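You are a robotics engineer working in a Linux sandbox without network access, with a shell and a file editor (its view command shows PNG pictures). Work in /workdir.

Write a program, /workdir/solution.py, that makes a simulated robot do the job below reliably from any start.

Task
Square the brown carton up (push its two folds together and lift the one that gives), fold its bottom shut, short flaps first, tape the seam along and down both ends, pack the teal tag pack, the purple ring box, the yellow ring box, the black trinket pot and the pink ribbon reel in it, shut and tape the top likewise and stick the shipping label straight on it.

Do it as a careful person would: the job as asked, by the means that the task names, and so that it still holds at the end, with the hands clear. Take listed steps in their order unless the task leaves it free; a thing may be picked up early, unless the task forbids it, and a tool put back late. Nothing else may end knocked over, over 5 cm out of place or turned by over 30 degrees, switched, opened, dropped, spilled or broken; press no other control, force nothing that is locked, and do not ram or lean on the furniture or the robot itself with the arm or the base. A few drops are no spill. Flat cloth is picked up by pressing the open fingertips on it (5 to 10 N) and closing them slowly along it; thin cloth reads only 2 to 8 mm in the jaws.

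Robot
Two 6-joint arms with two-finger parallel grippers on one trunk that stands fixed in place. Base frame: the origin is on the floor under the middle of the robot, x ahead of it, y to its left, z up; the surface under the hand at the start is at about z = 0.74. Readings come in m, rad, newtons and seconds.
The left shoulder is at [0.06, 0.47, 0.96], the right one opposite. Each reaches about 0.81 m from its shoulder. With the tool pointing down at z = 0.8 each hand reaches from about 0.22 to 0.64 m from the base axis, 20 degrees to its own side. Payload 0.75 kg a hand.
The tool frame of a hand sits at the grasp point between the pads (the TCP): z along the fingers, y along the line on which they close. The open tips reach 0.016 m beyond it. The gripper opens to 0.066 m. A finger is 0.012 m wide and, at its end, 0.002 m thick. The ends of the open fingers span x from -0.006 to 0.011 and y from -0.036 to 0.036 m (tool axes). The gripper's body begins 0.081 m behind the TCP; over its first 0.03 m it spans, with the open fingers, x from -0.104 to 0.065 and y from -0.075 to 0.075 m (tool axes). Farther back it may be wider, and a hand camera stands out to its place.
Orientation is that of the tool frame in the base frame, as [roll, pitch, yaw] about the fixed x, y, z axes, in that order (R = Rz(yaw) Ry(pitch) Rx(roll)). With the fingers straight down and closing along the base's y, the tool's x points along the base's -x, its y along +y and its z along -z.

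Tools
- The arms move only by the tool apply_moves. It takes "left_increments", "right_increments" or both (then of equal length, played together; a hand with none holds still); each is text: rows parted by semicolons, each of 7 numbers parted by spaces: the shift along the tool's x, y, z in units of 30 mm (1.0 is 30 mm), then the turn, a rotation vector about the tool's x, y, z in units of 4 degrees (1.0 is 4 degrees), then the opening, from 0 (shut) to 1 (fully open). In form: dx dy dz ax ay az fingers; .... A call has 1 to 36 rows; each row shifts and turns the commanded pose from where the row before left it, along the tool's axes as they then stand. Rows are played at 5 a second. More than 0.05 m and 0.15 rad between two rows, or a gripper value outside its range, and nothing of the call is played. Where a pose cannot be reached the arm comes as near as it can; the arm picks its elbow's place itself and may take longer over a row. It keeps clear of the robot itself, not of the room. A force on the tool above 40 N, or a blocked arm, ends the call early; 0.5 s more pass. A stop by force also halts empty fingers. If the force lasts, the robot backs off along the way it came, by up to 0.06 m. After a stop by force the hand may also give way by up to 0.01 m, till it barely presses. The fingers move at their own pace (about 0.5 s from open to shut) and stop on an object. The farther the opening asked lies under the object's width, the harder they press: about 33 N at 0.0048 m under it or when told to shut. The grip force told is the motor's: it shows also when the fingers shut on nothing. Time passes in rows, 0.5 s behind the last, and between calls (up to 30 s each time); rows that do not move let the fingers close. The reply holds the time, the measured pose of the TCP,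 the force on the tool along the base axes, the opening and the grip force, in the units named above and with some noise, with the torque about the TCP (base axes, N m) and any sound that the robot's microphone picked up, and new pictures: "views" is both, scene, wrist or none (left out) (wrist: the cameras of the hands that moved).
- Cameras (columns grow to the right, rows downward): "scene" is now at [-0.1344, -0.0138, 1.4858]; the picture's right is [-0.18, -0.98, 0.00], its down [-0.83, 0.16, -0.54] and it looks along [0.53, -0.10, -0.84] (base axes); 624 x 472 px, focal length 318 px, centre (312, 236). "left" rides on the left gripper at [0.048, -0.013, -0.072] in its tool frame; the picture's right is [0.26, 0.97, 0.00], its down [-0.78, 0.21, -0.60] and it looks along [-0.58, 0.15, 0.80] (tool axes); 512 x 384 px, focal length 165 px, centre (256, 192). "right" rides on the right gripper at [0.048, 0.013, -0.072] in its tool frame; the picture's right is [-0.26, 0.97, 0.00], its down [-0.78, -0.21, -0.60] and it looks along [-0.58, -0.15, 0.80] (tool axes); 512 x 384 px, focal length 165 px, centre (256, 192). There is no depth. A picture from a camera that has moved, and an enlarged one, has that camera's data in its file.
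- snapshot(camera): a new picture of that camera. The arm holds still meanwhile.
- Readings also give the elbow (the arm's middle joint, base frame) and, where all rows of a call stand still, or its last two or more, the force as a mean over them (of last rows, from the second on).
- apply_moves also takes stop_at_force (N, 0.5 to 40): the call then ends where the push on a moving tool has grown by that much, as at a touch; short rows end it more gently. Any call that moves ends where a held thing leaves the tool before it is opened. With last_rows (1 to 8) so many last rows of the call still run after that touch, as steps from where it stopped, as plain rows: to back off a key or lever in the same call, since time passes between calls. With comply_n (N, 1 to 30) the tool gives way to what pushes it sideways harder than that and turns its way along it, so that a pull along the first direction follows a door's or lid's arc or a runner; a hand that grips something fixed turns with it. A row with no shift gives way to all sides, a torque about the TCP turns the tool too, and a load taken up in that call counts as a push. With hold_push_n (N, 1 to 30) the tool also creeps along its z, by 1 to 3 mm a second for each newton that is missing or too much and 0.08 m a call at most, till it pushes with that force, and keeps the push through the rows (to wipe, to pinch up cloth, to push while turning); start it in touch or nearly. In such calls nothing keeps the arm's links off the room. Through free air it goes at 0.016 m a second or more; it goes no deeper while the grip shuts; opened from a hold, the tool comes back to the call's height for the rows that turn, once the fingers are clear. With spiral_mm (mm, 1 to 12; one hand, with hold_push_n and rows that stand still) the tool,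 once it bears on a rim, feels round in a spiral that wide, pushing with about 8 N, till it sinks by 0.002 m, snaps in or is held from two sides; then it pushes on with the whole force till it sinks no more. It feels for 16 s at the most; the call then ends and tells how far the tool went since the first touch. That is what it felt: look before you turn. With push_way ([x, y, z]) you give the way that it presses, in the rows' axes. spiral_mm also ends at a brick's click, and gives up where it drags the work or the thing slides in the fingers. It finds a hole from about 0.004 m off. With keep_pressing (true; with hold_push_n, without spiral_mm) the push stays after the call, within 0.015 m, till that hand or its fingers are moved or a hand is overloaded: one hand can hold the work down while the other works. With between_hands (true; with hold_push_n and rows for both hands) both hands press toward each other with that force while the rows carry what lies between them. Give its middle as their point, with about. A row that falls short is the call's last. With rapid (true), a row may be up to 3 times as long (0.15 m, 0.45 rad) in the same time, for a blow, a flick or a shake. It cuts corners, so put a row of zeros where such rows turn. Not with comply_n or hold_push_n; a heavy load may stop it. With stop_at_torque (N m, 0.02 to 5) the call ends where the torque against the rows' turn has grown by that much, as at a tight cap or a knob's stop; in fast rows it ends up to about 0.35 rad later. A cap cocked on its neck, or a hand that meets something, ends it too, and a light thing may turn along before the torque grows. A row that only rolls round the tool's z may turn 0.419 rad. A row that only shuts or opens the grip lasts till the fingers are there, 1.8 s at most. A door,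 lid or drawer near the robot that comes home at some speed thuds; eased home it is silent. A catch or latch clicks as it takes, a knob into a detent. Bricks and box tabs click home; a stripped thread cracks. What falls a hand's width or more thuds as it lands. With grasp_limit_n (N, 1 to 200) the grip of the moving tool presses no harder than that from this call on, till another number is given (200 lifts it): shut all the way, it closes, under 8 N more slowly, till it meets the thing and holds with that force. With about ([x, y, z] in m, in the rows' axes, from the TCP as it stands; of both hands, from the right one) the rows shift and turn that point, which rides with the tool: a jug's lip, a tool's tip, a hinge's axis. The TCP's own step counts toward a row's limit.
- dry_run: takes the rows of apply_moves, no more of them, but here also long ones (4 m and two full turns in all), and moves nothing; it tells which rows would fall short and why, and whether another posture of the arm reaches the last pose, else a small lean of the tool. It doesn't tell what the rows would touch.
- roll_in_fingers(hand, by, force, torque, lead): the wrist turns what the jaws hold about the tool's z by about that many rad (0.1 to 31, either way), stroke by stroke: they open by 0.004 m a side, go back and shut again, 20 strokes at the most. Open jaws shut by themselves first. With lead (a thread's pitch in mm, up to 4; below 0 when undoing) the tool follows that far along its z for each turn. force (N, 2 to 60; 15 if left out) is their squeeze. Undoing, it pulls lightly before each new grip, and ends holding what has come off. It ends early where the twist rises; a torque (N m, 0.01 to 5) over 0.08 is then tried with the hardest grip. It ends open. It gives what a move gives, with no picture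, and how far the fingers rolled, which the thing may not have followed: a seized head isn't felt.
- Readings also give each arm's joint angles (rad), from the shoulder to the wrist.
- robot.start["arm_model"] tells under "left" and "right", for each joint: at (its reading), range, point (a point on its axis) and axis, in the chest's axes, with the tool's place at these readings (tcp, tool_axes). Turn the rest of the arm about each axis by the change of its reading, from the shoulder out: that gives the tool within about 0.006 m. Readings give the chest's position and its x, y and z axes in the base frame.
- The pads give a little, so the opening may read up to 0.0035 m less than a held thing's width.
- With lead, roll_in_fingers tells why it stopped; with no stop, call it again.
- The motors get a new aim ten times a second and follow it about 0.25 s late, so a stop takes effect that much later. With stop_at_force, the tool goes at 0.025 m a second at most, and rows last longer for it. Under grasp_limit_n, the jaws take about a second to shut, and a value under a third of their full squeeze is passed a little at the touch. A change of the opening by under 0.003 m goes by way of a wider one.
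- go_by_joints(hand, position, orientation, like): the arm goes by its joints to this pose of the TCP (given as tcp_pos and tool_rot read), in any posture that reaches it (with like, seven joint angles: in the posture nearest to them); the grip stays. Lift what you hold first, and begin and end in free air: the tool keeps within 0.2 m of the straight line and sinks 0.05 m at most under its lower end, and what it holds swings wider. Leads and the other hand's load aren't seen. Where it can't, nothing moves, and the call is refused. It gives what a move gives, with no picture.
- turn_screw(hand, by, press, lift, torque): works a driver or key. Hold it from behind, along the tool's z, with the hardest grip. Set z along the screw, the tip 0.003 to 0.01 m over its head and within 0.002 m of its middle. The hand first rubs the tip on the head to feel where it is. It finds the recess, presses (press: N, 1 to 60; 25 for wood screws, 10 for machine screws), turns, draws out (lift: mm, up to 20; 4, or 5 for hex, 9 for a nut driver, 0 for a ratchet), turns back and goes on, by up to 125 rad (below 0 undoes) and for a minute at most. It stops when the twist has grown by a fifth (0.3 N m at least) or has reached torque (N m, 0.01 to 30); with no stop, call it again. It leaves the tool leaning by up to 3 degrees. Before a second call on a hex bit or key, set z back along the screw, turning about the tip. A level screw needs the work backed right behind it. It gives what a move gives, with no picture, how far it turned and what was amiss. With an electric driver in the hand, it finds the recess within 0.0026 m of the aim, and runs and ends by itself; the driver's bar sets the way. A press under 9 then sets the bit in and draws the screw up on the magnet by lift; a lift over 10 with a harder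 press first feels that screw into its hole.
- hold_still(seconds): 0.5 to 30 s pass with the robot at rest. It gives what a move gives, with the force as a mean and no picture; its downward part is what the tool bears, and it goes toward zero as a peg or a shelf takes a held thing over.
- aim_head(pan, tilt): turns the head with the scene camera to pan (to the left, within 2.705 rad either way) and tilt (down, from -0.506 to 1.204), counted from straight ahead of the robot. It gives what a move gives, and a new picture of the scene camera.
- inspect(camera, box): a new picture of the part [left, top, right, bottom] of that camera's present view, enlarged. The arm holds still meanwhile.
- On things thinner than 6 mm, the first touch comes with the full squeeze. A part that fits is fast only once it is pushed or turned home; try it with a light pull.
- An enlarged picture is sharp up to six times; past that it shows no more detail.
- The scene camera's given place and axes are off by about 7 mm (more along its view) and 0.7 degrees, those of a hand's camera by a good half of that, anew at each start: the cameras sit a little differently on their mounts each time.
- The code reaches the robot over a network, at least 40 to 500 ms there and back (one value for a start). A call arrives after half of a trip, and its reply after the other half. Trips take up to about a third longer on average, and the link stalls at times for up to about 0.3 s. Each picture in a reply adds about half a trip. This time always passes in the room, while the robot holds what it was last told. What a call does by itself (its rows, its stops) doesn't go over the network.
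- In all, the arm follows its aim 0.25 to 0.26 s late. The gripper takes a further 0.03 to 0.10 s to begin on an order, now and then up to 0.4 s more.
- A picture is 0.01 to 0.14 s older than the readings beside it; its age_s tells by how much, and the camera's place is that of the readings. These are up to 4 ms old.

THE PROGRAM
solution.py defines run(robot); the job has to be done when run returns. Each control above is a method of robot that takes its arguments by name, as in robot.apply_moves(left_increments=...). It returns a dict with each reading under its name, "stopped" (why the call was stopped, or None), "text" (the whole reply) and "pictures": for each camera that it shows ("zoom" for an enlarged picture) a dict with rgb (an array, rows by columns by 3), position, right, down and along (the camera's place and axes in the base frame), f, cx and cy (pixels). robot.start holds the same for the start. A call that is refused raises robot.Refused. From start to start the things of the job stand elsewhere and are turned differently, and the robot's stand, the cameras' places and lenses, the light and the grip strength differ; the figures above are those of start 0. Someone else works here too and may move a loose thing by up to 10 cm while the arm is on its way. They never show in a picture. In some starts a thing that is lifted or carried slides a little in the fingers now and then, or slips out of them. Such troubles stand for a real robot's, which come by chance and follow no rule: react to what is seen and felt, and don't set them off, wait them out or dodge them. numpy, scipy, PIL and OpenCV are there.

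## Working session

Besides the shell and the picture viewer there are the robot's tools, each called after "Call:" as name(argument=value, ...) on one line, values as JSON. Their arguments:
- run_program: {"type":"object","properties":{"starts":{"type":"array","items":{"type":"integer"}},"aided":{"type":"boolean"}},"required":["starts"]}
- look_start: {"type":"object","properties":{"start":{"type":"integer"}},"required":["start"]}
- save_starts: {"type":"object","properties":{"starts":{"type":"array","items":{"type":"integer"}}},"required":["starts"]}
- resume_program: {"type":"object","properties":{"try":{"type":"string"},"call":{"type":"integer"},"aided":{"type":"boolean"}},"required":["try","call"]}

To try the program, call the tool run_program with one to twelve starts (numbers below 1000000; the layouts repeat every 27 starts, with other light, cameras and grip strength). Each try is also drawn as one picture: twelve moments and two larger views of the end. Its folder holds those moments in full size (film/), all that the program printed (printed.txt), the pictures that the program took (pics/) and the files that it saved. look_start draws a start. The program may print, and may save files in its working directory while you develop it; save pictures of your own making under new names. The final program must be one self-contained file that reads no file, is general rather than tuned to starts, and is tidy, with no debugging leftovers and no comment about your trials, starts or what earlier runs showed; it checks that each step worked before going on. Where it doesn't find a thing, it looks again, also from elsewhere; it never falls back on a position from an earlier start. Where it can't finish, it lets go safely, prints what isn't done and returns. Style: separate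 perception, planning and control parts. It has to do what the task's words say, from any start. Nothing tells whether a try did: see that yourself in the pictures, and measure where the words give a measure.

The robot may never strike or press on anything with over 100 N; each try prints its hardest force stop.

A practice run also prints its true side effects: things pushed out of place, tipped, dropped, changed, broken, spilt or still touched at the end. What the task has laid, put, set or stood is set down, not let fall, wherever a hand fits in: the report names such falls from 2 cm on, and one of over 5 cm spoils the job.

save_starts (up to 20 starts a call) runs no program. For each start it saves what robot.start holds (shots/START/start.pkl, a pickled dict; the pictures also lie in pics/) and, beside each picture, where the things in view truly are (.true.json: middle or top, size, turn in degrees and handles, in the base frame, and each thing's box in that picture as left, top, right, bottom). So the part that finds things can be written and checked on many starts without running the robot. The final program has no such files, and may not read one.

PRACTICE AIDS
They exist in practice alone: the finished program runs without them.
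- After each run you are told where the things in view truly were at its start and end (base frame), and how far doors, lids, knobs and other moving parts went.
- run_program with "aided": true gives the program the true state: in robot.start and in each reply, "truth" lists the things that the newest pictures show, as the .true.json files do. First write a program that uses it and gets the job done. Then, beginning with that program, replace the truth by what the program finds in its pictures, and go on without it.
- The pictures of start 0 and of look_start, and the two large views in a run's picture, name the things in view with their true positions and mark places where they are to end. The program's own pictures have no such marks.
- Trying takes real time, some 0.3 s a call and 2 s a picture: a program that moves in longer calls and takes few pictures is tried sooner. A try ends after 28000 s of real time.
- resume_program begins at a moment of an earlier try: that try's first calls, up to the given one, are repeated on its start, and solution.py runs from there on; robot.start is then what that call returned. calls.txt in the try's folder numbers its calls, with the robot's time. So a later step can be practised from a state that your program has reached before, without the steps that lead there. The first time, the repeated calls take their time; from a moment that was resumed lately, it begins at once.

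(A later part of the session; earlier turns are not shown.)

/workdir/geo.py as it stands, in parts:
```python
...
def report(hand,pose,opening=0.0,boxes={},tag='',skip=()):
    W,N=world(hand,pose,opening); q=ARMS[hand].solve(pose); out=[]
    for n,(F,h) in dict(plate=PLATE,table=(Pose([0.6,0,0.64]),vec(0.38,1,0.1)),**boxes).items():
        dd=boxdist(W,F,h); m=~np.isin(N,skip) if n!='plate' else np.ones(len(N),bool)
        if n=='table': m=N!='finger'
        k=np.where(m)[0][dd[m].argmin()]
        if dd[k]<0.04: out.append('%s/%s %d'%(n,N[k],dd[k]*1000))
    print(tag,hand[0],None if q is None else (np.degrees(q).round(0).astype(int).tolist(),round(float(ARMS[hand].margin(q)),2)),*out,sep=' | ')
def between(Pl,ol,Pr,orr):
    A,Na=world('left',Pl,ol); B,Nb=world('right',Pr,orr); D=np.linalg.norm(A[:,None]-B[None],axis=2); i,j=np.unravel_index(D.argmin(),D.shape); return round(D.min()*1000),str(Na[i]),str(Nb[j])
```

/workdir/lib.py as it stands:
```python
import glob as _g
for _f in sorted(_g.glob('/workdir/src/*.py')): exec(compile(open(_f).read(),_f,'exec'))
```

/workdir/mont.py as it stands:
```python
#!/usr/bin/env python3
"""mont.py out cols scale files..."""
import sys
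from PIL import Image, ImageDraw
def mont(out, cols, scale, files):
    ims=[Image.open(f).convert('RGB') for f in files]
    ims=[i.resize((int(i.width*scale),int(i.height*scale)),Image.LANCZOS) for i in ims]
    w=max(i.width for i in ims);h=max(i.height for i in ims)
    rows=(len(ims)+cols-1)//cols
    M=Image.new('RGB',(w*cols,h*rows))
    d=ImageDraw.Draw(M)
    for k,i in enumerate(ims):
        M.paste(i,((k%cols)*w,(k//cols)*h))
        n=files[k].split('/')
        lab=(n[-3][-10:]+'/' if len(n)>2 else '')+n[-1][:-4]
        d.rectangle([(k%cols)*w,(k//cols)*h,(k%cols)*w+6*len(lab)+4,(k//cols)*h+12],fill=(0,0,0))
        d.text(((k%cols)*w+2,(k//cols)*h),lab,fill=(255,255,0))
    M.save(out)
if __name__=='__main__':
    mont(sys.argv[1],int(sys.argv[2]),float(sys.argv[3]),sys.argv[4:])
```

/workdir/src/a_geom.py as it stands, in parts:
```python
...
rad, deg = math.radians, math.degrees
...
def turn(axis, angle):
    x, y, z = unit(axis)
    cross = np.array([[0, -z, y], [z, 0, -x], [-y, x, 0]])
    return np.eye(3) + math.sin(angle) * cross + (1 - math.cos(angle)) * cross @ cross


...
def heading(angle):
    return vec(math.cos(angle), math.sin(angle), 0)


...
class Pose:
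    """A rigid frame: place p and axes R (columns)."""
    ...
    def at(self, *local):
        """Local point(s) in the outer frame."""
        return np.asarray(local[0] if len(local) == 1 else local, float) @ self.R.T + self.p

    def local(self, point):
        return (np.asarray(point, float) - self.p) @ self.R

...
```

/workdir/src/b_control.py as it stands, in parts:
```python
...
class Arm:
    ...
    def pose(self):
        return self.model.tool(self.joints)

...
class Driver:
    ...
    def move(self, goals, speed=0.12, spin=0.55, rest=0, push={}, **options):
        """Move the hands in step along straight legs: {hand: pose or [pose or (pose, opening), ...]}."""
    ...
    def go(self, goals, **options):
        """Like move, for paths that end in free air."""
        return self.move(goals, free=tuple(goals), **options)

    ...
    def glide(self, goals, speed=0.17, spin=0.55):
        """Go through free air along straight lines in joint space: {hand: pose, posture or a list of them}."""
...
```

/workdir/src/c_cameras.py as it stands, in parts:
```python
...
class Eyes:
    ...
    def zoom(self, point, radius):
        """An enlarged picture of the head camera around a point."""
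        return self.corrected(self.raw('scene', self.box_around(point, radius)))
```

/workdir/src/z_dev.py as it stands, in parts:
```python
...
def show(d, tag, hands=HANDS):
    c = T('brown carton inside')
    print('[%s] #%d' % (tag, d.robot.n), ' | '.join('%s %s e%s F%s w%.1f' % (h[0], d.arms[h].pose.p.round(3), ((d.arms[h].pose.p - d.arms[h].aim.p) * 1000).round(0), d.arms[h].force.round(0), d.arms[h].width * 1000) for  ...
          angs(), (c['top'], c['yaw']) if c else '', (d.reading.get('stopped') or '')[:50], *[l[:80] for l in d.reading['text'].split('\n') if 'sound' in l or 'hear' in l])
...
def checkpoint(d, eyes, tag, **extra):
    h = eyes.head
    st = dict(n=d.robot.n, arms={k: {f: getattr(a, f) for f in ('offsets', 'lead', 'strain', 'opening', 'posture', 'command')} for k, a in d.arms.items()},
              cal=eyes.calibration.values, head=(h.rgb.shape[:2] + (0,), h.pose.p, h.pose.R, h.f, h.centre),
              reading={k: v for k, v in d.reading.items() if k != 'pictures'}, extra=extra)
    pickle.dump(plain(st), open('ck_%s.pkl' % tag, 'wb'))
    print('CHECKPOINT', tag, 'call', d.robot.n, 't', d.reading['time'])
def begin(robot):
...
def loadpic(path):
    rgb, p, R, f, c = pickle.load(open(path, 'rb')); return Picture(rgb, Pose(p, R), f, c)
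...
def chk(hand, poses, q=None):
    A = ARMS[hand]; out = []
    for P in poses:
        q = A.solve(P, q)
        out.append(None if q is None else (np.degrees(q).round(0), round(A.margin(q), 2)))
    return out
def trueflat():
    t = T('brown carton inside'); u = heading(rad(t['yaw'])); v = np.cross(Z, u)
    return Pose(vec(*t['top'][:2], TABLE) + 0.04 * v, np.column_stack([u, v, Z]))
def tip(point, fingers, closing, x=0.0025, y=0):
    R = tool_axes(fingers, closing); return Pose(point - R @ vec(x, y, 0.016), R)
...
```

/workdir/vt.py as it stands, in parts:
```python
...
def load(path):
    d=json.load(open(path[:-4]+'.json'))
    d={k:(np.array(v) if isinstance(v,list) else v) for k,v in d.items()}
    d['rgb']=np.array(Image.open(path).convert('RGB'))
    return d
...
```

```bash
cd /workdir && cat src/c_cameras.py src/p_job.py src/z_dev.py build.py exp/e15.py geo.py
```

```text
# ======================================================================================
# Perception: pictures, and the calibration of cameras and joints against one another
# ======================================================================================

class Picture:
    """An image with the pose (x right, y down, z along) and lens of the camera that took it."""

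    def __init__(self, rgb, pose, f, centre):
        self.rgb, self.pose, self.f, self.centre = rgb, pose, f, np.array(centre, float)

    @classmethod
    def given(cls, data):
        axes = Rotation.from_matrix(np.column_stack([data['right'], data['down'], data['along']]))
        return cls(np.asarray(data['rgb']), Pose(data['position'], axes.as_matrix()), data['f'],
                   (data['cx'], data['cy']))

    def pixels(self, points):
        """Where the points show; far outside the image for those behind the camera."""
        local = self.pose.local(points)
        return self.centre + self.f * local[..., :2] / np.maximum(local[..., 2:], 1e-3)

    def rays(self, pixels):
        flat = (np.asarray(pixels, float) - self.centre) / self.f
        return np.concatenate([flat, np.ones_like(flat[..., :1])], -1) @ self.pose.R.T

    def on_level(self, pixels, height):
        rays = self.rays(pixels)
        return self.pose.p + rays * (height - self.pose.p[2]) / rays[..., 2:]

    def shows(self, points, border=2):
        pixels = self.pixels(points)
        return np.all((pixels > border) & (pixels < np.array(self.rgb.shape[1::-1]) - border), -1)

    def sample(self, points):
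        """Colours at an image-shaped array of points."""
        pixels = np.clip(self.pixels(points) - 0.5, -10, 5000).astype(np.float32)
        return cv2.remap(self.rgb, pixels[..., 0], pixels[..., 1], cv2.INTER_LINEAR, borderMode=cv2.BORDER_REPLICATE)


def grid(frame, xs, ys, step):
    """Points on a frame's x-y plane: x along the columns, y down the rows."""
    x, y = np.meshgrid(np.arange(*xs, step), np.arange(*ys, step))
    return frame.at(np.stack([x, y, np.zeros_like(x)], -1))


class Features:
    """SIFT features of a picture, taken after warping it onto a plane so that all views look alike."""

    STEP = 0.0012

    def __init__(self, picture, points):
        grey = cv2.cvtColor(picture.sample(points), cv2.COLOR_RGB2GRAY)
        keys, codes = cv2.SIFT_create(600, contrastThreshold=0.02).detectAndCompute(
            grey, picture.shows(points, 4).astype(np.uint8))
        small = [i for i, key in enumerate(keys) if key.size < 14]
        self.spots = np.array([keys[i].pt for i in small], np.float32).reshape(-1, 2)
        self.angles = np.array([keys[i].angle for i in small])
        self.sizes = np.array([keys[i].size for i in small])
        if small:
            self.codes = np.sqrt(codes[small] / codes[small].sum(1, keepdims=True))
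            places = points[0, 0] + self.spots @ np.array([points[0, 1] - points[0, 0], points[1, 0] - points[0, 0]])
            self.flat = (picture.pixels(places) - picture.centre) / picture.f

    def matches(self, other, slack):
        """Index pairs of features that look alike and agree with one plane to within `slack`."""
        if min(len(self.spots), len(other.spots)) < 8:
            return []
        unlike = 2 - 2 * self.codes @ other.codes.T
        i, j = np.nonzero(unlike < 0.32)
        fits = ((np.linalg.norm(self.spots[i] - other.spots[j], axis=1) < 0.09 / self.STEP)
                & (np.abs(wrap(self.angles[i] - other.angles[j], 360)) < 25)
                & (np.abs(np.log(self.sizes[i] / other.sizes[j])) < 0.4))
        table = np.full(unlike.shape, 4, np.float32)
        table[i[fits], j[fits]] = unlike[i[fits], j[fits]]
        i, j = np.arange(len(table)), table.argmin(1)
        best, second = np.partition(table, 1, axis=1)[:, :2].T
        clear = (table.argmin(0)[j] == i) & (best < 0.16) & (best < 0.5 * second)
        i, j = i[clear], j[clear]
        if len(i) < 8:
            return []
        agree = cv2.findHomography(self.spots[i], other.spots[j], cv2.RANSAC, slack / self.STEP)[1]
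        return list(zip(i[agree[:, 0] > 0], j[agree[:, 0] > 0])) if agree is not None and agree.sum() >= 7 else []


def feature_tracks(pictures):
    """Sightings of points common to several pictures: (picture index, track index, ray slopes)."""
    upright = Pose((0.63, 0, TABLE), tool_axes(vec(0.87, 0, -0.5), vec(-0.5, 0, -0.87)))
    level = Pose((0, 0, TABLE + 0.015), tool_axes(-Z, -X))
    planes = [(grid(upright, (-0.25, 0.5), (-0.42, 0.06), Features.STEP), 0.003),
              (grid(level, (-0.38, 0.6), (-0.72, -0.2), Features.STEP), 0.01)]
    sightings, links = {}, []
    for plane, (points, slack) in enumerate(planes):
        found = [Features(picture, points) for picture in pictures]
        for a, b in zip(*np.triu_indices(len(found), 1)):
            for pair in found[a].matches(found[b], slack):
                keys = [(view, plane, *found[view].flat[k].round(5)) for view, k in zip((a, b), pair)]
                links.append([sightings.setdefault(key, len(sightings)) for key in keys])
    if not links:
        raise Trouble('the cameras see nothing in common')
    graph = sparse.coo_matrix((np.ones(len(links)), np.transpose(links)), shape=(len(sightings),) * 2)
    track = sparse.csgraph.connected_components(graph, directed=False)[1]
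    table = np.array(list(sightings))
    view = table[:, 0].astype(int)
    length = np.bincount(track)
    distinct = np.bincount(np.unique(np.c_[track, view], axis=0)[:, 0])
    keep = ((length >= 3) & (length == distinct))[track]
    return view[keep], np.unique(track[keep], return_inverse=True)[1], table[keep, 2:]


class Calibration:
    """Joint offsets and camera mounts, found by making the rays of all cameras meet."""

    SPREAD = np.r_[np.tile([0.03] * 6 + [0.004] * 3 + [0.008] * 3, 2), [0.007] * 3, [0.012] * 3]

    def __init__(self, values=None):
        self.values = np.zeros(len(self.SPREAD)) if values is None else values

    def offsets(self, hand):
        return self.values[12 * HANDS.index(hand):][:6]

    def true_pose(self, camera, given, read_joints):
        """Where a camera truly stood that was reported at `given`."""
        if camera == 'scene':
            return given @ nudge(self.values[24:])
        model = ARMS[camera]
        mount = model.tool(read_joints).inv() @ given @ nudge(self.values[12 * HANDS.index(camera) + 6:])
        return model.tool(read_joints + self.offsets(camera)) @ mount

    @classmethod
    def fit(cls, shots):
        """shots: [(camera, picture as given, joint readings)]. Returns the fit and its doubt (m) at the tools."""
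        view, track, flat = feature_tracks([picture for _, picture, _ in shots])
        bearings = np.c_[flat, np.ones(len(flat))] / np.sqrt(1 + (flat ** 2).sum(1, keepdims=True))
        gather = sparse.csr_matrix((np.ones(len(track)), (track, np.arange(len(track)))))
        weight = np.ones(len(track))

        def misses(values):
            poses = [cls(values).true_pose(camera, picture.pose, q) for camera, picture, q in shots]
            origin = np.array([pose.p for pose in poses])[view]
            ray = np.einsum('nij,nj->ni', np.array([pose.R for pose in poses])[view], bearings)
            across = (np.eye(3) - ray[:, :, None] * ray[:, None, :]) * weight[:, None, None]
            normal = (gather @ across.reshape(-1, 9)).reshape(-1, 3, 3) + 1e-6 * np.eye(3)
            pull = gather @ np.einsum('nij,nj->ni', across, origin) + 1e-6 * vec(0.6, 0, 0.8)
            seen = np.linalg.solve(normal, pull[..., None])[track, :, 0] - origin
            return np.cross(ray, seen) / np.linalg.norm(seen, axis=1, keepdims=True)

        def costs(values):
            return np.r_[(misses(values) * np.sqrt(weight)[:, None]).ravel() / 0.004, values / cls.SPREAD]

        values = np.zeros(len(cls.SPREAD))
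        for _ in range(10):
            now = costs(values)
            slopes = np.transpose([(costs(values + step) - now) / 1e-6 for step in 1e-6 * np.eye(len(values))])
            values = values - np.linalg.lstsq(slopes, now, rcond=None)[0]
            miss = np.linalg.norm(misses(values), axis=1)
            weight = 1 / (1 + (miss / (2 * np.median(miss))) ** 2)
        spread = np.sqrt(np.diag(np.linalg.inv(slopes.T @ slopes)))
        print('calibration', len(track), np.bincount(view), np.median(miss), (values * 1000).round(0), (spread * 1000).round(1))  # DEV
        return cls(values), 0.4 * spread[[0, 1, 2, 12, 13, 14]].max() + np.median(miss)


class Eyes:
    """Takes pictures whose camera poses are the true ones."""

    def __init__(self, driver):
        self.driver = driver
        self.calibration = Calibration()
        self.head = None

    def aim_head(self, pan, tilt):
        self.head = Picture.given(self.driver.call('aim_head', pan=pan, tilt=tilt)['pictures']['scene'])

    def raw(self, camera, box=None):
        """A shot as the robot reports it: (camera, picture, joint readings)."""
        if box is None:
            data = self.driver.call('snapshot', camera=camera)['pictures'][camera]
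        else:
            data = self.driver.call('inspect', camera=camera, box=box)['pictures']['zoom']
        joints = self.driver.arms[camera].read_joints if camera in HANDS else None
        return camera, Picture.given(data), joints

    def corrected(self, shot):
        camera, picture, joints = shot
        return Picture(picture.rgb, self.calibration.true_pose(camera, picture.pose, joints), picture.f,
                       picture.centre)

    def look(self, camera):
        return self.corrected(self.raw(camera))

    def box_around(self, point, radius):
        """The part of the head camera's view that holds a ball, shaped like the whole view."""
        head = self.corrected(('scene', self.head, None))
        size = np.array(head.rgb.shape[1::-1])
        half = np.minimum(size / size[1] * head.f * radius / head.pose.local(point)[2], size / 2)
        middle = np.clip(head.pixels(point), half, size - half)
        return [int(round(v)) for v in (*(middle - half), *(middle + half))]

    def zoom(self, point, radius):
        """An enlarged picture of the head camera around a point."""
        return self.corrected(self.raw('scene', self.box_around(point, radius)))


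# ======================================================================================
# The job
# ======================================================================================

MIRROR = {'right': vec(1, 1, 1, 1, 1, 1), 'left': vec(-1, 1, 1, -1, 1, -1)}
PARKED = vec(-0.25, -0.70, 2.25, 0, 1.5, -0.25)
SURVEY = [vec(0.70, 0.30, 1.55, 0.0, 1.05, 0.15), vec(0.90, 0.35, 1.60, -0.83, 1.40, -0.05),
          vec(1.28, 0.08, 1.95, -0.80, 1.35, 0.72), vec(1.33, -0.10, 2.10, -0.90, 1.12, 2.30),
          vec(0.55, -0.22, 2.36, -0.80, 0.45, 0.90), vec(-0.07, -0.62, 2.44, 0.78, 1.10, -0.30)]


def park(driver, hands=HANDS):
    driver.glide({hand: PARKED * MIRROR[hand] for hand in hands})


def calibrate(driver, eyes):
    eyes.aim_head(-0.12, 0.88)
    shots = []
    for posture in SURVEY:
        driver.glide({hand: posture * MIRROR[hand] for hand in HANDS})
        driver.call('hold_still', seconds=0.5)
        shots += [eyes.raw(hand) for hand in HANDS]
    park(driver)
    for point, radius in (((0.7, -0.1, 0.87), 0.17), ((0.47, 0.17, 0.77), 0.17), ((0.45, -0.3, 0.76), 0.22)):
        shots.append(eyes.raw('scene', eyes.box_around(vec(*point), radius)))
    eyes.calibration, doubt = Calibration.fit(shots)
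    for hand, arm in driver.arms.items():
        arm.offsets = eyes.calibration.offsets(hand)
        arm.anchor(0.0, arm.posture + arm.offsets)
    return shots


# ---- development helpers (not part of the final program) ----
import pickle, base64, time
np.set_printoptions(precision=4, suppress=True, linewidth=200)
TRUTH = {}
def T(name): return TRUTH.get(name)
def angs():
    return ' '.join('%s=%d' % (''.join(w[0] for w in t['name'].split()[2:]), round(t['now'])) for t in TRUTH.values() if 'now' in t and (abs(t['now']) >= 1 or 'wall' in t['name']))
def show(d, tag, hands=HANDS):
    c = T('brown carton inside')
    print('[%s] #%d' % (tag, d.robot.n), ' | '.join('%s %s e%s F%s w%.1f' % (h[0], d.arms[h].pose.p.round(3), ((d.arms[h].pose.p - d.arms[h].aim.p) * 1000).round(0), d.arms[h].force.round(0), d.arms[h].width * 1000) for h in hands),
          angs(), (c['top'], c['yaw']) if c else '', (d.reading.get('stopped') or '')[:50], *[l[:80] for l in d.reading['text'].split('\n') if 'sound' in l or 'hear' in l])
LOG = []
class Counting:
    def __init__(self, robot, n=0):
        self._r = robot; self.n = n; self.start = robot.start; self.Refused = robot.Refused
        self.note(robot.start)
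    def note(self, r):
        if r.get('truth') is not None:
            TRUTH.clear(); TRUTH.update({t['name']: t for t in r['truth']})
    def __getattr__(self, name):
        f = getattr(self._r, name)
        def g(**k):
            self.n += 1
            r = f(**k); self.note(r)
            return r
        return g
def plain(x):
    if isinstance(x, Pose): return ('Pose', x.p, x.R)
    if isinstance(x, dict): return {k: plain(v) for k, v in x.items()}
    if isinstance(x, list): return [plain(v) for v in x]
    return x
def unplain(x):
    if isinstance(x, tuple) and len(x) == 3 and isinstance(x[0], str) and x[0] == 'Pose': return Pose(x[1], x[2])
    if isinstance(x, dict): return {k: unplain(v) for k, v in x.items()}
    if isinstance(x, list): return [unplain(v) for v in x]
    return x
def checkpoint(d, eyes, tag, **extra):
    h = eyes.head
    st = dict(n=d.robot.n, arms={k: {f: getattr(a, f) for f in ('offsets', 'lead', 'strain', 'opening', 'posture', 'command')} for k, a in d.arms.items()},
              cal=eyes.calibration.values, head=(h.rgb.shape[:2] + (0,), h.pose.p, h.pose.R, h.f, h.centre),
              reading={k: v for k, v in d.reading.items() if k != 'pictures'}, extra=extra)
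    pickle.dump(plain(st), open('ck_%s.pkl' % tag, 'wb'))
    print('CHECKPOINT', tag, 'call', d.robot.n, 't', d.reading['time'])
def begin(robot):
    if RESUME is None:
        d = Driver(Counting(robot)); eyes = Eyes(d); d.shots = calibrate(d, eyes); checkpoint(d, eyes, 'cal')
        return d, eyes, {}
    st = unplain(pickle.loads(base64.b64decode(RESUME)))
    c = Counting(robot, st['n']); c.start = st['reading']; c.note(st['reading'])
    d = Driver(c); eyes = Eyes(d)
    for k, a in st['arms'].items(): vars(d.arms[k]).update(a)
    eyes.calibration = Calibration(st['cal']); s, p, R, f, ce = st['head']; eyes.head = Picture(np.zeros(s), Pose(p, R), f, ce)
    return d, eyes, st['extra']
def keep(pic, name):
    pickle.dump((pic.rgb, pic.pose.p, pic.pose.R, pic.f, pic.centre), open('%s.pic' % name, 'wb'))
    cv2.imwrite('%s.png' % name, pic.rgb[..., ::-1]); return pic
def loadpic(path):
    rgb, p, R, f, c = pickle.load(open(path, 'rb')); return Picture(rgb, Pose(p, R), f, c)
def truegun(guess):
    """true gun frame (origin roller centre) from truth"""
    t = T('red tape gun')
    if t is None: return None
    c = np.array(t['centre']); h = np.array(t['handles'][0])
    def res(w):
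        R = Rotation.from_rotvec(w).as_matrix() @ guess.R
        return [*((R @ vec(-0.093, -0.018, 0) - (h - c)) / 0.0005), (deg(math.acos(np.clip(R[2, 2], -1, 1))) - t['tilt']) / 0.3,
                deg(wrap(bearing(R[:, 0]) - rad(t['yaw']))) * math.hypot(R[0, 0], R[1, 0]) / 0.3, *(w * 2)]
    s = optimize.least_squares(res, np.zeros(3) + 1e-3)
    R = Rotation.from_rotvec(s.x).as_matrix() @ guess.R
    if s.cost > 10: print('  (truegun cost %.1f)' % s.cost)
    return Pose(c - R @ vec(-0.142, 0.051, 0), R)
def gs(G):
    return 'roller %s x %s axis %s' % (G.p, G.R[:, 0].round(3), G.R[:, 2].round(3))
def chk(hand, poses, q=None):
    A = ARMS[hand]; out = []
    for P in poses:
        q = A.solve(P, q)
        out.append(None if q is None else (np.degrees(q).round(0), round(A.margin(q), 2)))
    return out
def trueflat():
    t = T('brown carton inside'); u = heading(rad(t['yaw'])); v = np.cross(Z, u)
    return Pose(vec(*t['top'][:2], TABLE) + 0.04 * v, np.column_stack([u, v, Z]))
def tip(point, fingers, closing, x=0.0025, y=0):
    R = tool_axes(fingers, closing); return Pose(point - R @ vec(x, y, 0.016), R)
def lean(hand, point, tau):
    """finger direction leaning tau degrees away from the shoulder"""
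    r = unit((point - ARMS[hand].shoulder) * vec(1, 1, 0))
    return r * math.sin(rad(tau)) - Z * math.cos(rad(tau)), np.cross(Z, r)
def dry(d, paths):
    texts = {}
    for h, poses in paths.items():
        last = d.arms[h].command; rows = []
        for P in poses:
            s = last.inv() @ P; last = P
            rows.append(' '.join('%.4f' % v for v in [*(s.p / 0.03), *(rotvec(s.R) / rad(4)), d.arms[h].opening / FULL_OPENING]))
        texts[h + '_increments'] = '; '.join(rows)
    return d.robot.dry_run(**texts)
#!/usr/bin/env python3
"""build.py exp/x.py [runs/NNN/ck_tag.pkl]  -> solution.py (dev build)"""
import sys,glob,base64
src=''.join(open(f).read() for f in sorted(glob.glob('/workdir/src/*.py')))
res=None
if len(sys.argv)>2:
    res=base64.b64encode(open(glob.glob(sys.argv[2])[0],'rb').read()).decode()
src+='\nRESUME = %r\n'%res+open(sys.argv[1]).read()
open('/workdir/solution.py','w').write(src)
compile(src,'solution.py','exec')
def run(robot):
    d,eyes,st=begin(robot)
    C=trueflat(); u,v=C.R[:,0],C.R[:,1]
    w=turn(Z,rad(-45))@v
    def L(uu,vv,h,tau=32): return tip(C.at(uu,vv,h),w*math.sin(rad(tau))-Z*math.cos(rad(tau)),w,x=0.0025,y=0.002)
    def Rr(uu,vv,h,tau=15): return tip(C.at(uu,vv,h),-u*math.sin(rad(tau))-Z*math.cos(rad(tau)),v,x=0.011)
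    def where(): print('   tip',C.local(d.left.pose.at(0.0025,0.002,0.016)))
    d.left.opening=0
    print(chk('left',[L(0,-0.137,0.007),L(0,-0.08,0.007)]),chk('right',[Rr(0.09,0.0,0.01),Rr(0.27,0,0)]))
    d.glide({'left':[L(0,-0.137,0.25),L(0,-0.137,0.07)],'right':[Rr(0.09,0,0.25),Rr(0.09,0,0.06)]})
    d.go({'left':L(0,-0.137,0.02),'right':Rr(0.09,0,0.025)},speed=0.08); show(d,'low'); where()
    d.move({'right':Rr(0.09,0,0.010)},speed=0.05); d.move({'right':Rr(0.09,0,0.010)},push={'right':-12*Z}); show(d,'pin',['right'])
    d.move({'left':L(0,-0.137,-0.01)},stop_at_force=4); show(d,'touch',['left']); where()
    h=C.local(d.left.pose.at(0.0025,0.002,0.016))[2]+0.004
    d.go({'left':L(0,-0.137,h+0.002)},speed=0.04); where()
    d.go({'left':L(0,-0.128,h)},speed=0.04); where()
    d.move({'left':L(0,-0.112,h)},speed=0.04); show(d,'in',['left']); where()
    checkpoint(d,eyes,'in',C=C)
    def arc(th,r=0.065): return L(0,-0.045-r*math.cos(rad(th)),h+r*math.sin(rad(th)))
    for t in (10,20,35):
        d.move({'left':arc(t)},speed=0.04); show(d,'arc%d'%t,['left'])
    d.move({'left':L(0,-0.08,0.02)},speed=0.04); show(d,'under',['left'])
    d.move({'left':L(0,-0.075,h)},speed=0.04); show(d,'down',['left'])
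    d.move({'left':L(0,-0.075,h)},push={'left':-8*Z}); show(d,'pin',['left'])
    eyes.zoom(C.at(0.0,-0.05,0.02),0.12); show(d,'look',[])
    checkpoint(d,eyes,'arc',C=C)
"""offline clearance model"""
from lib import *
def boxpts(x,y,z,n=4): return np.array([[a,b,c] for a in np.linspace(*x,n) for b in np.linspace(*y,n) for c in np.linspace(*z,n)])
def handpts(opening):
    g=opening/2; P=[]; N=[]
    for s in (-1,1):
        for t in np.linspace(0,1,8):
            z=0.016-0.068*t
            for x in (-0.006-0.023*t,0.008+0.021*t):
                for y in (0,0.002+min(0.024,0.026*t)): P.append([x,s*(g+y),z]); N.append('finger')
        for p in boxpts((-0.029,0.029),(s*g,s*(g+0.026)),(-0.075,-0.052),2): P.append(p); N.append('finger')
    for n,b in (('rail',((-.025,.025),(-.076,.076),(-.10,-.075))),('d405',((-.12,-.07),(-.021,.021),(-.135,-.093))),('arm405',((-.07,-.02),(-.012,.012),(-.125,-.10))),('cube',((.04,.062),(-.022,.022),(-.097,-.072))),('motor',((-.04,.025),(-.025,.025),(-.135,-.10))),('wrist',((-.035,.035),(-.035,.035),(-.235,-.135)))):
        for p in boxpts(*b): P.append(p); N.append(n)
    return np.array(P),np.array(N)
def world(hand,pose,opening):
    P,N=handpts(opening); W=pose.at(P); q=ARMS[hand].solve(pose)
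    if q is not None:
        el,wr,_=ARMS[hand].links(q); F=np.array([el+(wr-el)*t+o for t in np.linspace(0.3,1,8) for o in np.r_[np.eye(3),-np.eye(3)]*0.03])
        W=np.r_[W,F]; N=np.r_[N,['fore']*len(F)]
    return W,N
def boxdist(W,F,half):
    e=np.abs(F.local(W))-half; return np.linalg.norm(np.maximum(e,0),axis=1)+np.minimum(e.max(1),0)
PLATE=(Pose([-0.3,0,0.4]),vec(0.478,1,0.433))
def report(hand,pose,opening=0.0,boxes={},tag='',skip=()):
    W,N=world(hand,pose,opening); q=ARMS[hand].solve(pose); out=[]
    for n,(F,h) in dict(plate=PLATE,table=(Pose([0.6,0,0.64]),vec(0.38,1,0.1)),**boxes).items():
        dd=boxdist(W,F,h); m=~np.isin(N,skip) if n!='plate' else np.ones(len(N),bool)
        if n=='table': m=N!='finger'
        k=np.where(m)[0][dd[m].argmin()]
        if dd[k]<0.04: out.append('%s/%s %d'%(n,N[k],dd[k]*1000))
    print(tag,hand[0],None if q is None else (np.degrees(q).round(0).astype(int).tolist(),round(float(ARMS[hand].margin(q)),2)),*out,sep=' | ')
def between(Pl,ol,Pr,orr):
    A,Na=world('left',Pl,ol); B,Nb=world('right',Pr,orr); D=np.linalg.norm(A[:,None]-B[None],axis=2); i,j=np.unravel_index(D.argmin(),D.shape); return round(D.min()*1000),str(Na[i]),str(Nb[j])
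```

```bash
cd /workdir && cat > exp/e17.py <<'EOF'
def run(robot):
    d,eyes,st=begin(robot)
    C=trueflat(); u,v=C.R[:,0],C.R[:,1]
    w=turn(Z,rad(-60))@v
    def L(uu,vv,h,tau=32): return tip(C.at(uu,vv,h),w*math.sin(rad(tau))-Z*math.cos(rad(tau)),-w,x=0.0025,y=-0.002)
    def Rr(uu,vv,h,tau=15): return tip(C.at(uu,vv,h),-u*math.sin(rad(tau))-Z*math.cos(rad(tau)),v,x=0.011)
    def where(): print('   tip',C.local(d.left.pose.at(0.0025,-0.002,0.016)))
    d.left.opening=0
    print(chk('left',[L(0,-0.137,0.007),L(0,-0.08,0.007)]),chk('right',[Rr(0.11,0.0,0.01),Rr(0.27,0,0)]))
    d.glide({'left':[L(0,-0.137,0.25),L(0,-0.137,0.07)],'right':[Rr(0.11,0,0.25),Rr(0.11,0,0.06)]})
    d.go({'left':L(0,-0.137,0.02),'right':Rr(0.11,0,0.025)},speed=0.08); show(d,'low'); where()
    d.move({'right':Rr(0.11,0,0.010)},speed=0.05); d.move({'right':Rr(0.11,0,0.010)},push={'right':-12*Z}); show(d,'pin',['right'])
    d.move({'left':L(0,-0.137,-0.01)},stop_at_force=4); show(d,'touch',['left']); where()
    h=C.local(d.left.pose.at(0.0025,-0.002,0.016))[2]+0.004
    d.go({'left':L(0,-0.137,h+0.002)},speed=0.04); where()
    d.go({'left':L(0,-0.131,h)},speed=0.04); where()
    d.move({'left':L(0,-0.110,h)},speed=0.04); show(d,'in',['left']); where()
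    checkpoint(d,eyes,'in',C=C)
    def arc(th,r=0.065): return L(0,-0.045-r*math.cos(rad(th)),h+r*math.sin(rad(th)))
    for t in (10,20,35):
        d.move({'left':arc(t)},speed=0.04); show(d,'arc%d'%t,['left'])
    eyes.zoom(C.at(0.0,-0.05,0.02),0.12); show(d,'look',[])
    checkpoint(d,eyes,'arc',C=C,h=h)
EOF
./build.py exp/e17.py runs/020_start7/ck_cal.pkl; ls runs/020_start7 runs/020_start7/pics | head -50; python3 -c "
from lib import *
p=loadpic('runs/020_start7/flat.pic'); print(p.rgb.shape)"
```

```text
runs/020_start7:
board.pic
board.png
calls.txt
ck_arc.pkl
ck_cal.pkl
ck_in.pkl
film
film.png
flat.pic
flat.png
pics
printed.txt
solution.py

runs/020_start7/pics:
000_left.json
000_left.png
000_right.json
000_right.png
000_scene.json
000_scene.png
001_scene.json
001_scene.png
004_left.json
004_left.png
005_right.json
005_right.png
009_left.json
009_left.png
010_right.json
010_right.png
013_left.json
013_left.png
015_right.json
015_right.png
019_left.json
019_left.png
020_right.json
020_right.png
023_left.json
023_left.png
024_right.json
024_right.png
028_left.json
028_left.png
029_right.json
029_right.png
032_zoom.json
032_zoom.png
(472, 624, 3)
```

Call:
resume_program(try="020_start7", call=29, aided=true)

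```text
start 7: the program ran to its end; ended at 57 s after 23 calls; force stops 0; side effects: carton back is still touched; picture: runs/027_start7/film.png
truly, at the start (base frame, m): brown carton middle [0.419, -0.052, 0.742], turned -85.0 degrees; teal tag pack middle [0.54, 0.212, 0.76], turned -90.0 degrees; brown carton inside top [0.379, -0.055, 0.818], turned -85.0 degrees; purple ring box middle [0.369, 0.262, 0.768], turned -90.0 degrees; yellow ring box middle [0.369, 0.162, 0.768], turned -90.0 degrees; black trinket pot middle [0.456, 0.262, 0.771], turned -90.0 degrees; pink ribbon reel middle [0.456, 0.162, 0.761], turned -90.0 degrees; shipping label middle [0.66, 0.194, 0.815], turned -89.0 degrees; brown carton left bottom flap middle [0.336, -0.023, 0.748], turned to 0.0 degrees (shut 90.0, open 0.0); brown carton front bottom flap middle [0.335, -0.058, 0.742], turned to 0.0 degrees (shut 90.0, open 0.0); black work board middle [0.454, 0.212, 0.744], turned -90.0 degrees; brown carton left wall middle [0.416, -0.017, 0.748], turned to 2.0 degrees (shut 90.0, open 0.0); brown carton back bottom flap middle [0.347, -0.208, 0.751], turned to 0.0 degrees (shut 90.0, open 0.0); brown carton back wall middle [0.431, -0.201, 0.751], turned to 178.0 degrees (shut 90.0, open 0.0); brown carton left top flap middle [0.496, -0.01, 0.748], turned to 0.0 degrees (shut 90.0, open 0.0); brown carton front top flap middle [0.502, -0.045, 0.742], turned to 0.0 degrees (shut 90.0, open 0.0)
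truly, at the end (base frame, m): brown carton middle [0.43, -0.053, 0.742], turned -90.0 degrees; teal tag pack middle [0.54, 0.212, 0.76], turned -90.0 degrees; purple ring box middle [0.369, 0.262, 0.768], turned -90.0 degrees; yellow ring box middle [0.369, 0.162, 0.768], turned -90.0 degrees; black trinket pot middle [0.456, 0.262, 0.771], turned -90.0 degrees; pink ribbon reel middle [0.456, 0.162, 0.761], turned -90.0 degrees; shipping label middle [0.66, 0.194, 0.815], turned -89.0 degrees; brown carton back wall middle [0.431, -0.203, 0.751], turned to 178.0 degrees (shut 90.0, open 0.0); brown carton front bottom flap middle [0.346, -0.054, 0.742], turned to 0.0 degrees (shut 90.0, open 0.0); brown carton left bottom flap middle [0.349, -0.019, 0.749], turned to -0.0 degrees (shut 90.0, open 0.0); brown carton back top flap middle [0.515, -0.202, 0.751], turned to 0.0 degrees (shut 90.0, open 0.0); brown carton back bottom flap middle [0.347, -0.204, 0.751], turned to 0.0 degrees (shut 90.0, open 0.0); brown carton right bottom flap middle [0.351, -0.239, 0.744], turned to 0.1 degrees (shut 90.0, open 0.0); brown carton left wall middle [0.429, -0.018, 0.749], turned to 2.0 degrees (shut 90.0, open 0.0); brown carton front top flap middle [0.514, -0.052, 0.742], turned to -0.0 degrees (shut 90.0, open 0.0); brown carton left top flap middle [0.509, -0.017, 0.749], turned to 0.0 degrees (shut 90.0, open 0.0)
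truly, parts that move: brown carton left bottom flap turns from 90 (shut) to 0 (open) degrees: 0 at the start, 0 to 0.4 on the way, -0 at the end; brown carton front bottom flap turns from 90 (shut) to 0 (open) degrees: 0 at the start, 0 to 0 on the way, 0 at the end; brown carton left wall turns from 90 (shut) to 0 (open) degrees: 2 at the start, 2 to 2 on the way, 2 at the end; brown carton back bottom flap turns from 90 (shut) to 0 (open) degrees: 0 at the start, 0 to 0 on the way, 0 at the end; brown carton back wall turns from 90 (shut) to 0 (open) degrees: 178 at the start, 178 to 178 on the way, 178 at the end; brown carton left top flap turns from 90 (shut) to 0 (open) degrees: 0 at the start, 0 to 0 on the way, 0 at the end; brown carton front top flap turns from 90 (shut) to 0 (open) degrees: 0 at the start, 0 to 0 on the way, -0 at the end; brown carton right bottom flap turns from 90 (shut) to 0 (open) degrees: -0 at the start, -0 to 0.1 on the way, 0.1 at the end
[(array([ -70.,   43.,   91.,   29.,   17., -131.]), np.float64(0.38)), (array([ -64.,   46.,   85.,   15.,   18., -112.]), np.float64(0.34))] [(array([ 33.,  37.,  96.,  20.,  41., 103.]), np.float64(0.49)), (array([ 12.,  32., 109.,  24.,  39.,  78.]), np.float64(0.57))]
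  MISS left 0.014 Pose([ 0.2786 -0.0537  0.8225], z=[ 0.304 -0.434 -0.848], y=[-0.486  0.695 -0.53 ]) time: 40.7
 , tilt: [-0.122, 0.881]
[low] #33 l [ 0.28  -0.052  0.77 ] e[ 0.  1. -1.] F[-0.  3.  2.] w0.0 | r [ 0.432 -0.179  0.775] e[ 1. -1. -1.] F[0. 0. 2.] w66.1 bw=178 lw=2 ([0.379, -0.055, 0.818], -85.0) 
   tip [-0.0021 -0.1358  0.0172]
[pin] #37 r [ 0.432 -0.178  0.767] e[ 2. -2.  4.] F[ 0. -2. 22.] w66.1 bw=178 lw=2 ([0.38, -0.057, 0.822], -85.0) 
[touch] #39 l [ 0.28  -0.053  0.754] e[-0.  0. -0.] F[0. 0. 2.] w0.0 bw=178 lw=2 ([0.38, -0.057, 0.822], -85.0) stopped in row 2 (left hand): the force on the too
   tip [-0.0003 -0.1358  0.0011]
   tip [-0.0019 -0.1397  0.0008]
   tip [ 0.0006 -0.1318  0.005 ]
[in] #45 l [ 0.297 -0.054  0.758] e[-8. -3.  0.] F[-5.  7.  2.] w0.0 bw=178 lw=2 ([0.382, -0.055, 0.819], -86.0) 
   tip [ 0.0019 -0.1187  0.0052]
CHECKPOINT in call 45 t 51.4
[arc10] #47 l [ 0.305 -0.052  0.768] e[-1. -1. -0.] F[ 1. -4. -4.] w0.0 bw=178 lw=2 ([0.39, -0.055, 0.82], -90.0) 
[arc20] #49 l [ 0.309 -0.052  0.779] e[-0. -1. -0.] F[ 0. -1. -2.] w0.0 bw=178 lw=2 ([0.39, -0.054, 0.819], -90.0) 
[arc35] #51 l [ 0.316 -0.052  0.795] e[-1. -2.  0.] F[-1. -0. -2.] w0.0 bw=178 lw=2 ([0.39, -0.054, 0.819], -90.0) 
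[look] #52  bw=178 lw=2 ([0.39, -0.054, 0.819], -90.0) 
CHECKPOINT arc call 52 t 56.2
```

View /workdir/runs/020_start7/flat.png

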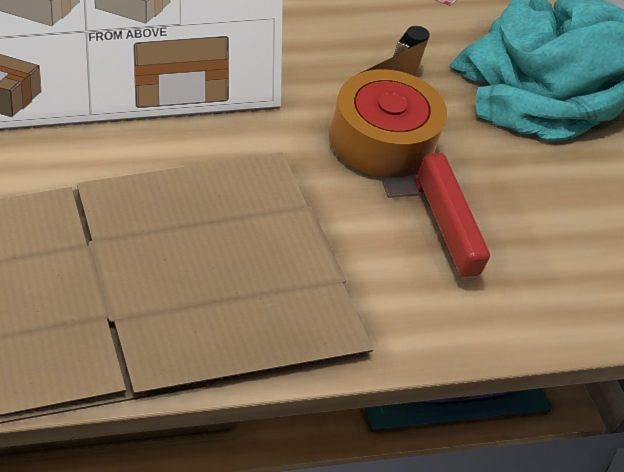

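```bash
cd /workdir
python3 - <<'EOF'
import json,glob,math,numpy as np
for s in range(14):
    t={x['name']:x for x in json.load(open(glob.glob(f'shots/{s}/pics/*scene.true.json')[0]))} if isinstance(json.load(open(glob.glob(f'shots/{s}/pics/*scene.true.json')[0])),list) else None
    if t is None:
        j=json.load(open(glob.glob(f'shots/{s}/pics/*scene.true.json')[0])); print(j.keys()); break
    if s==0:
        for n,x in t.items(): print(n,{k:v for k,v in x.items() if k in('size','centre','top','yaw')})
    f=lambda n:(t[n].get('centre'),t[n].get('yaw')) if n in t else None
    print(s,f('brown carton'),f('black work board'),f('red tape gun'),t['red tape gun']['handles'] if 'red tape gun' in t else '',f('shipping label'))
EOF
```

```text
dict_keys(['time_s', 'things'])
```

```bash
cd /workdir && ./mont.py tmp/m.png 4 0.62 $(for s in 0 1 2 3 4 5 6 7 8 9 10 11; do ls shots/$s/pics/*scene.png; done)
```

```text
(no output)
```

View /workdir/tmp/m.png

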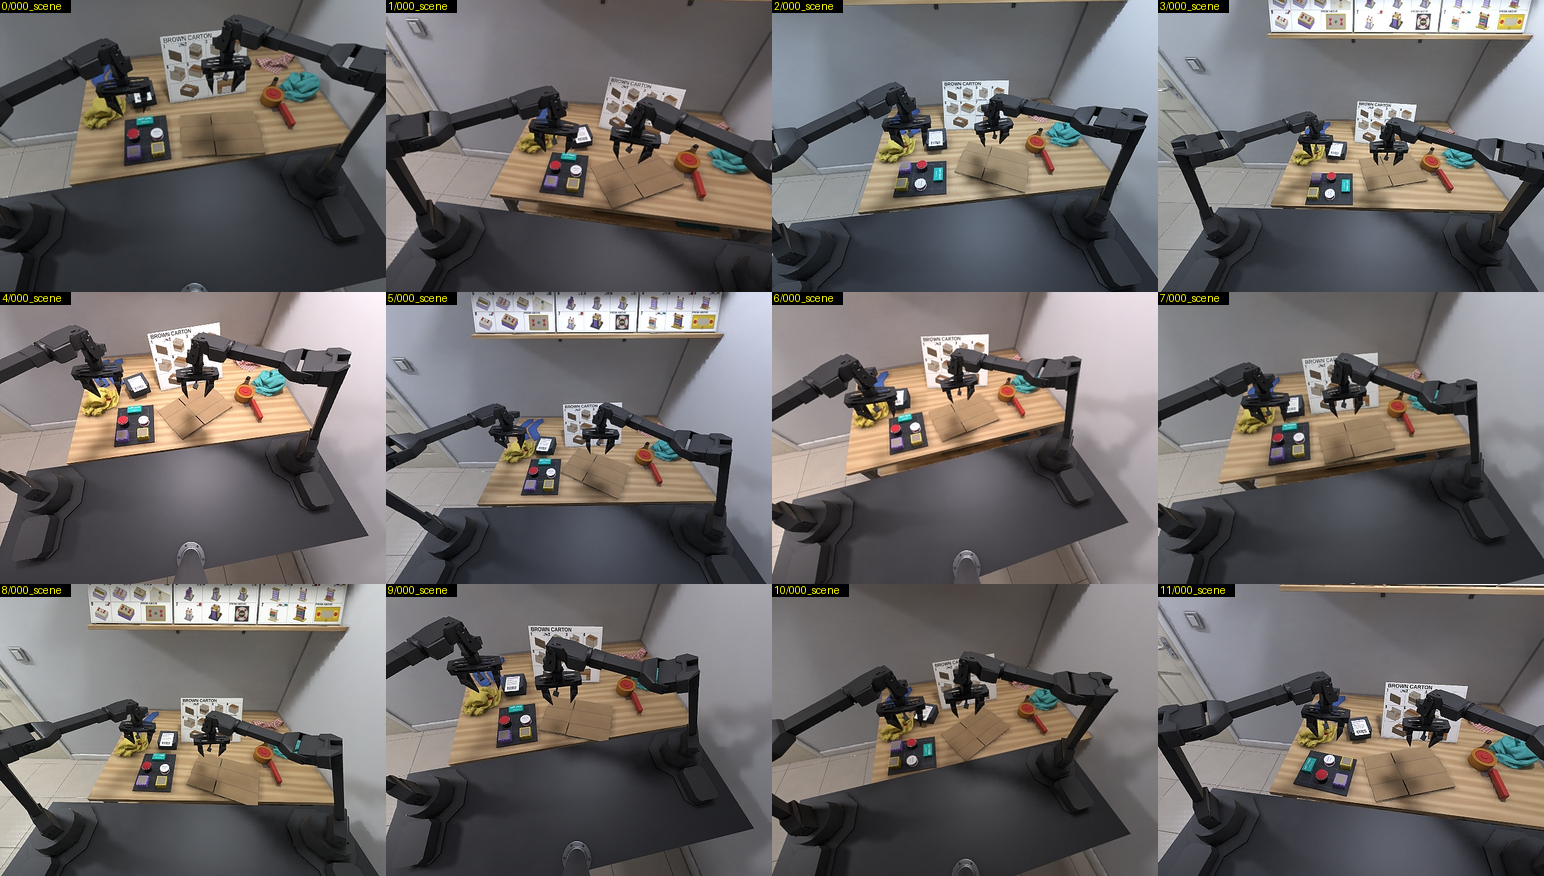

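```bash
cd /workdir && python3 - <<'EOF'
import json,glob,math,numpy as np
for s in range(14):
    t={x['name']:x for x in json.load(open(glob.glob(f'shots/{s}/pics/*scene.true.json')[0]))['things']}
    if s==0:
        for n,x in t.items(): print(n,{k:v for k,v in x.items() if k in('size',)})
    f=lambda n:(t[n].get('centre')[:2],t[n].get('yaw')) if n in t else None
    c=t.get('brown carton inside')
    b=t['black work board']; hw=0.1 if abs(abs(b['yaw'])-90)<45 else 0.125
    print(s,'C',f('brown carton'),'B',f('black work board'),'edge %.3f'%(b['centre'][1]-hw),'G',f('red tape gun'),t['red tape gun']['handles'][0][:2] if 'red tape gun' in t else '','L',f('shipping label'))
EOF
```

```text
brown carton {'size': [0.22, 0.091, 0.004]}
teal tag pack {'size': [0.075, 0.045, 0.024]}
brown carton inside {'size': [0.208, 0.138]}
purple ring box {'size': [0.051, 0.051, 0.04]}
yellow ring box {'size': [0.051, 0.051, 0.04]}
black trinket pot {'size': [0.049, 0.049, 0.046]}
pink ribbon reel {'size': [0.052, 0.052, 0.026]}
shipping label {'size': [0.076, 0.114, 0.0]}
black work board {'size': [0.2, 0.25, 0.008]}
brown carton left wall {}
brown carton back wall {}
brown carton front bottom flap {}
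brown carton left bottom flap {}
brown carton back bottom flap {}
brown carton front top flap {}
brown carton left top flap {}
0 C ([0.386, -0.152], -96.0) B ([0.404, 0.112], -90.0) edge 0.012 G None  L ([0.627, 0.111], -84.0)
1 C ([0.441, -0.111], -62.0) B ([0.447, 0.158], -90.0) edge 0.058 G None  L ([0.657, 0.11], -68.0)
2 C None B ([0.381, 0.154], 177.0) edge 0.029 G None  L ([0.59, 0.075], -90.0)
3 C ([0.469, -0.17], -78.0) B ([0.342, 0.122], -179.0) edge -0.003 G None  L ([0.584, 0.111], -96.0)
4 C ([0.434, -0.064], -61.0) B ([0.41, 0.21], -91.0) edge 0.110 G None  L ([0.644, 0.182], -69.0)
5 C ([0.475, -0.043], -119.0) B ([0.404, 0.212], -90.0) edge 0.112 G None  L ([0.597, 0.226], -97.0)
6 C None B ([0.454, 0.162], -90.0) edge 0.062 G None  L ([0.663, 0.187], -96.0)
7 C ([0.419, -0.052], -85.0) B ([0.454, 0.212], -90.0) edge 0.112 G None  L ([0.66, 0.194], -89.0)
8 C ([0.396, -0.107], -109.0) B ([0.4, 0.211], -91.0) edge 0.111 G None  L ([0.59, 0.169], -91.0)
9 C ([0.412, -0.042], -113.0) B ([0.404, 0.212], -90.0) edge 0.112 G None  L ([0.637, 0.219], -94.0)
10 C ([0.37, -0.15], -64.0) B ([0.332, 0.168], 176.0) edge 0.043 G None  L ([0.57, 0.075], -117.0)Traceback (most recent call last):
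  File "<stdin>", line 8, in <module>
KeyError: 'black work board'
```

```bash
cd /workdir
cat > exp/e18.py <<'EOF'
def run(robot):
    d,eyes,st=begin(robot)
    C=trueflat(); u,v=C.R[:,0],C.R[:,1]
    U=-0.02
    def L(uu,vv,h): return tip(C.at(uu,vv,h),u*0.30+v*0.14-Z*0.94,-u,x=-0.006)
    def Rr(uu,vv,h,tau=30): return tip(C.at(uu,vv,h),-u*math.sin(rad(tau))+0.25*v-Z*math.cos(rad(tau)),u,x=0.0025)
    def where(): print('   tip',C.local(d.left.pose.at(-0.006,0,0.016)),C.local(d.left.pose.at(0.011,0,0.016)))
    d.left.opening=0; d.right.opening=0
    print(chk('left',[L(U,-0.127,0.007),L(U,-0.08,0.007)]),chk('right',[Rr(U,0.03,0.01),Rr(0.27,0,0)]))
    d.glide({'left':[L(U,-0.127,0.25),L(U,-0.127,0.07)],'right':[Rr(U+.1,0.03,0.25),Rr(U+.03,0.03,0.06)]})
    d.go({'left':L(U,-0.127,0.02),'right':Rr(U,0.03,0.025)},speed=0.08); show(d,'low'); where()
    d.go({'left':L(U,-0.127,0.007)},speed=0.04); where()
    d.move({'right':Rr(U,0.03,0.010)},speed=0.05); d.move({'right':Rr(U,0.03,0.009)},push={'right':-14*Z}); show(d,'pin',['right'])
    h=0.007
    d.move({'left':L(U,-0.118,h)},speed=0.04); show(d,'in',['left']); where()
    d.move({'left':L(U,-0.118,h)},push={'left':4*v}); show(d,'in',['left']); where()
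    checkpoint(d,eyes,'in',C=C)
    def arc(th,r=0.072): return L(U,-0.045-r*math.cos(rad(th)),h+r*math.sin(rad(th)))
    for t in (8,16,25,35):
        d.move({'left':arc(t)},speed=0.04,push={'left':3*v}); show(d,'arc%d'%t,['left'])
    eyes.zoom(C.at(0.0,-0.05,0.02),0.12); show(d,'look',[])
    checkpoint(d,eyes,'arc',C=C,h=h)
EOF
cat > tmp/c.py <<'EOF'
from geo import *
u=heading(rad(-85)); v=np.cross(Z,u); C=Pose([0.419,-0.052,0.74],np.column_stack([u,v,Z]))
U=-0.02
def L(uu,vv,h): return tip(C.at(uu,vv,h),u*0.30+v*0.14-Z*0.94,-u,x=-0.006)
def Rr(uu,vv,h,tau=30,s=1): return tip(C.at(uu,vv,h),-u*math.sin(rad(tau))+0.25*v-Z*math.cos(rad(tau)),s*u,x=0.0025)
for p in [L(U,-.127,.007),L(U,-.1,.05)]:
    report('left',p); 
    for s in (1,-1):
        report('right',Rr(U,.03,.01,s=s)); print(s,between(p,0,Rr(U,.03,.01,s=s),0))
EOF
PYTHONPATH=. python3 tmp/c.py
```

```text
Traceback (most recent call last):
  File "/workdir/tmp/c.py", line 1, in <module>
    from geo import *
  File "/workdir/geo.py", line 2, in <module>
    from lib import *
  File "/workdir/lib.py", line 2, in <module>
    for _f in sorted(_g.glob('/workdir/src/*.py')): exec(compile(open(_f).read(),_f,'exec'))
                                                    ~~~~^^^^^^^^^^^^^^^^^^^^^^^^^^^^^^^^^^^^
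  File "/workdir/src/a_geom.py", line 3, in <module>
    import cv2
ModuleNotFoundError: No module named 'cv2'
```

```bash
cd /workdir && echo $PYTHONPATH; python3 - < tmp/c.py
```

```text
 | l | ([-67, 44, 83, 4, 33, -74], 0.37) | plate/cube 26
 | r | ([44, 45, 87, -143, -22, 3], 0.36)
1 (5, 'd405', 'rail')
 | r | ([44, 45, 86, 36, 22, 4], 0.35)
-1 (4, 'd405', 'rail')
 | l | ([-64, 41, 80, 2, 40, -70], 0.43)
 | r | ([44, 45, 87, -143, -22, 3], 0.36)
1 (31, 'finger', 'd405')
 | r | ([44, 45, 86, 36, 22, 4], 0.35)
-1 (31, 'd405', 'rail')
```

```bash
cd /workdir && cat > tmp/c.py <<'EOF'
from geo import *
u=heading(rad(-85)); v=np.cross(Z,u); C=Pose([0.419,-0.052,0.74],np.column_stack([u,v,Z]))
U=-0.02
for ln,lc in (('-u',-u),('v',v),('-v',-v)):
  for rn,rc in (('-u',-u),('v',v),('-v',-v)):
    L=lambda uu,vv,h: tip(C.at(uu,vv,h),u*0.34+v*0.14-Z*0.94,lc)
    R=tip(C.at(U+.015,.035,.01),-u*.45+.2*v-Z*.87,rc)
    print(ln,rn,[between(p,0,R,0) for p in [L(U,-.127,.007),L(U,-.1,.05)]])
    if rn=='-u': report('left',L(U,-.127,.007))
    if ln=='-u': report('right',R)
EOF
python3 - < tmp/c.py
```

```text
-u -u [(14, 'd405', 'rail'), (35, 'd405', 'rail')]
 | l | ([-66, 44, 85, 2, 30, -71], 0.38) | plate/cube 34
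 | r | ([42, 45, 84, 31, 28, 9], 0.35)
-u v [(30, 'd405', 'cube'), (39, 'finger', 'rail')]
 | r | ([42, 45, 85, 32, 27, 104], 0.36)
-u -v [(16, 'd405', 'd405'), (1, 'd405', 'd405')]
 | r | ([42, 45, 84, 31, 27, -74], 0.35)
v -u [(51, 'rail', 'rail'), (26, 'rail', 'rail')]
 | l | ([-66, 44, 84, 3, 30, 15], 0.37) | plate/rail 17
v v [(45, 'rail', 'rail'), (39, 'finger', 'rail')]
v -v [(40, 'rail', 'rail'), (27, 'rail', 'd405')]
-v -u [(52, 'rail', 'rail'), (27, 'rail', 'rail')]
 | l | ([-66, 43, 86, 3, 29, -165], 0.03) | plate/rail 16
-v v [(49, 'rail', 'rail'), (42, 'finger', 'rail')]
-v -v [(44, 'rail', 'rail'), (27, 'rail', 'd405')]
```

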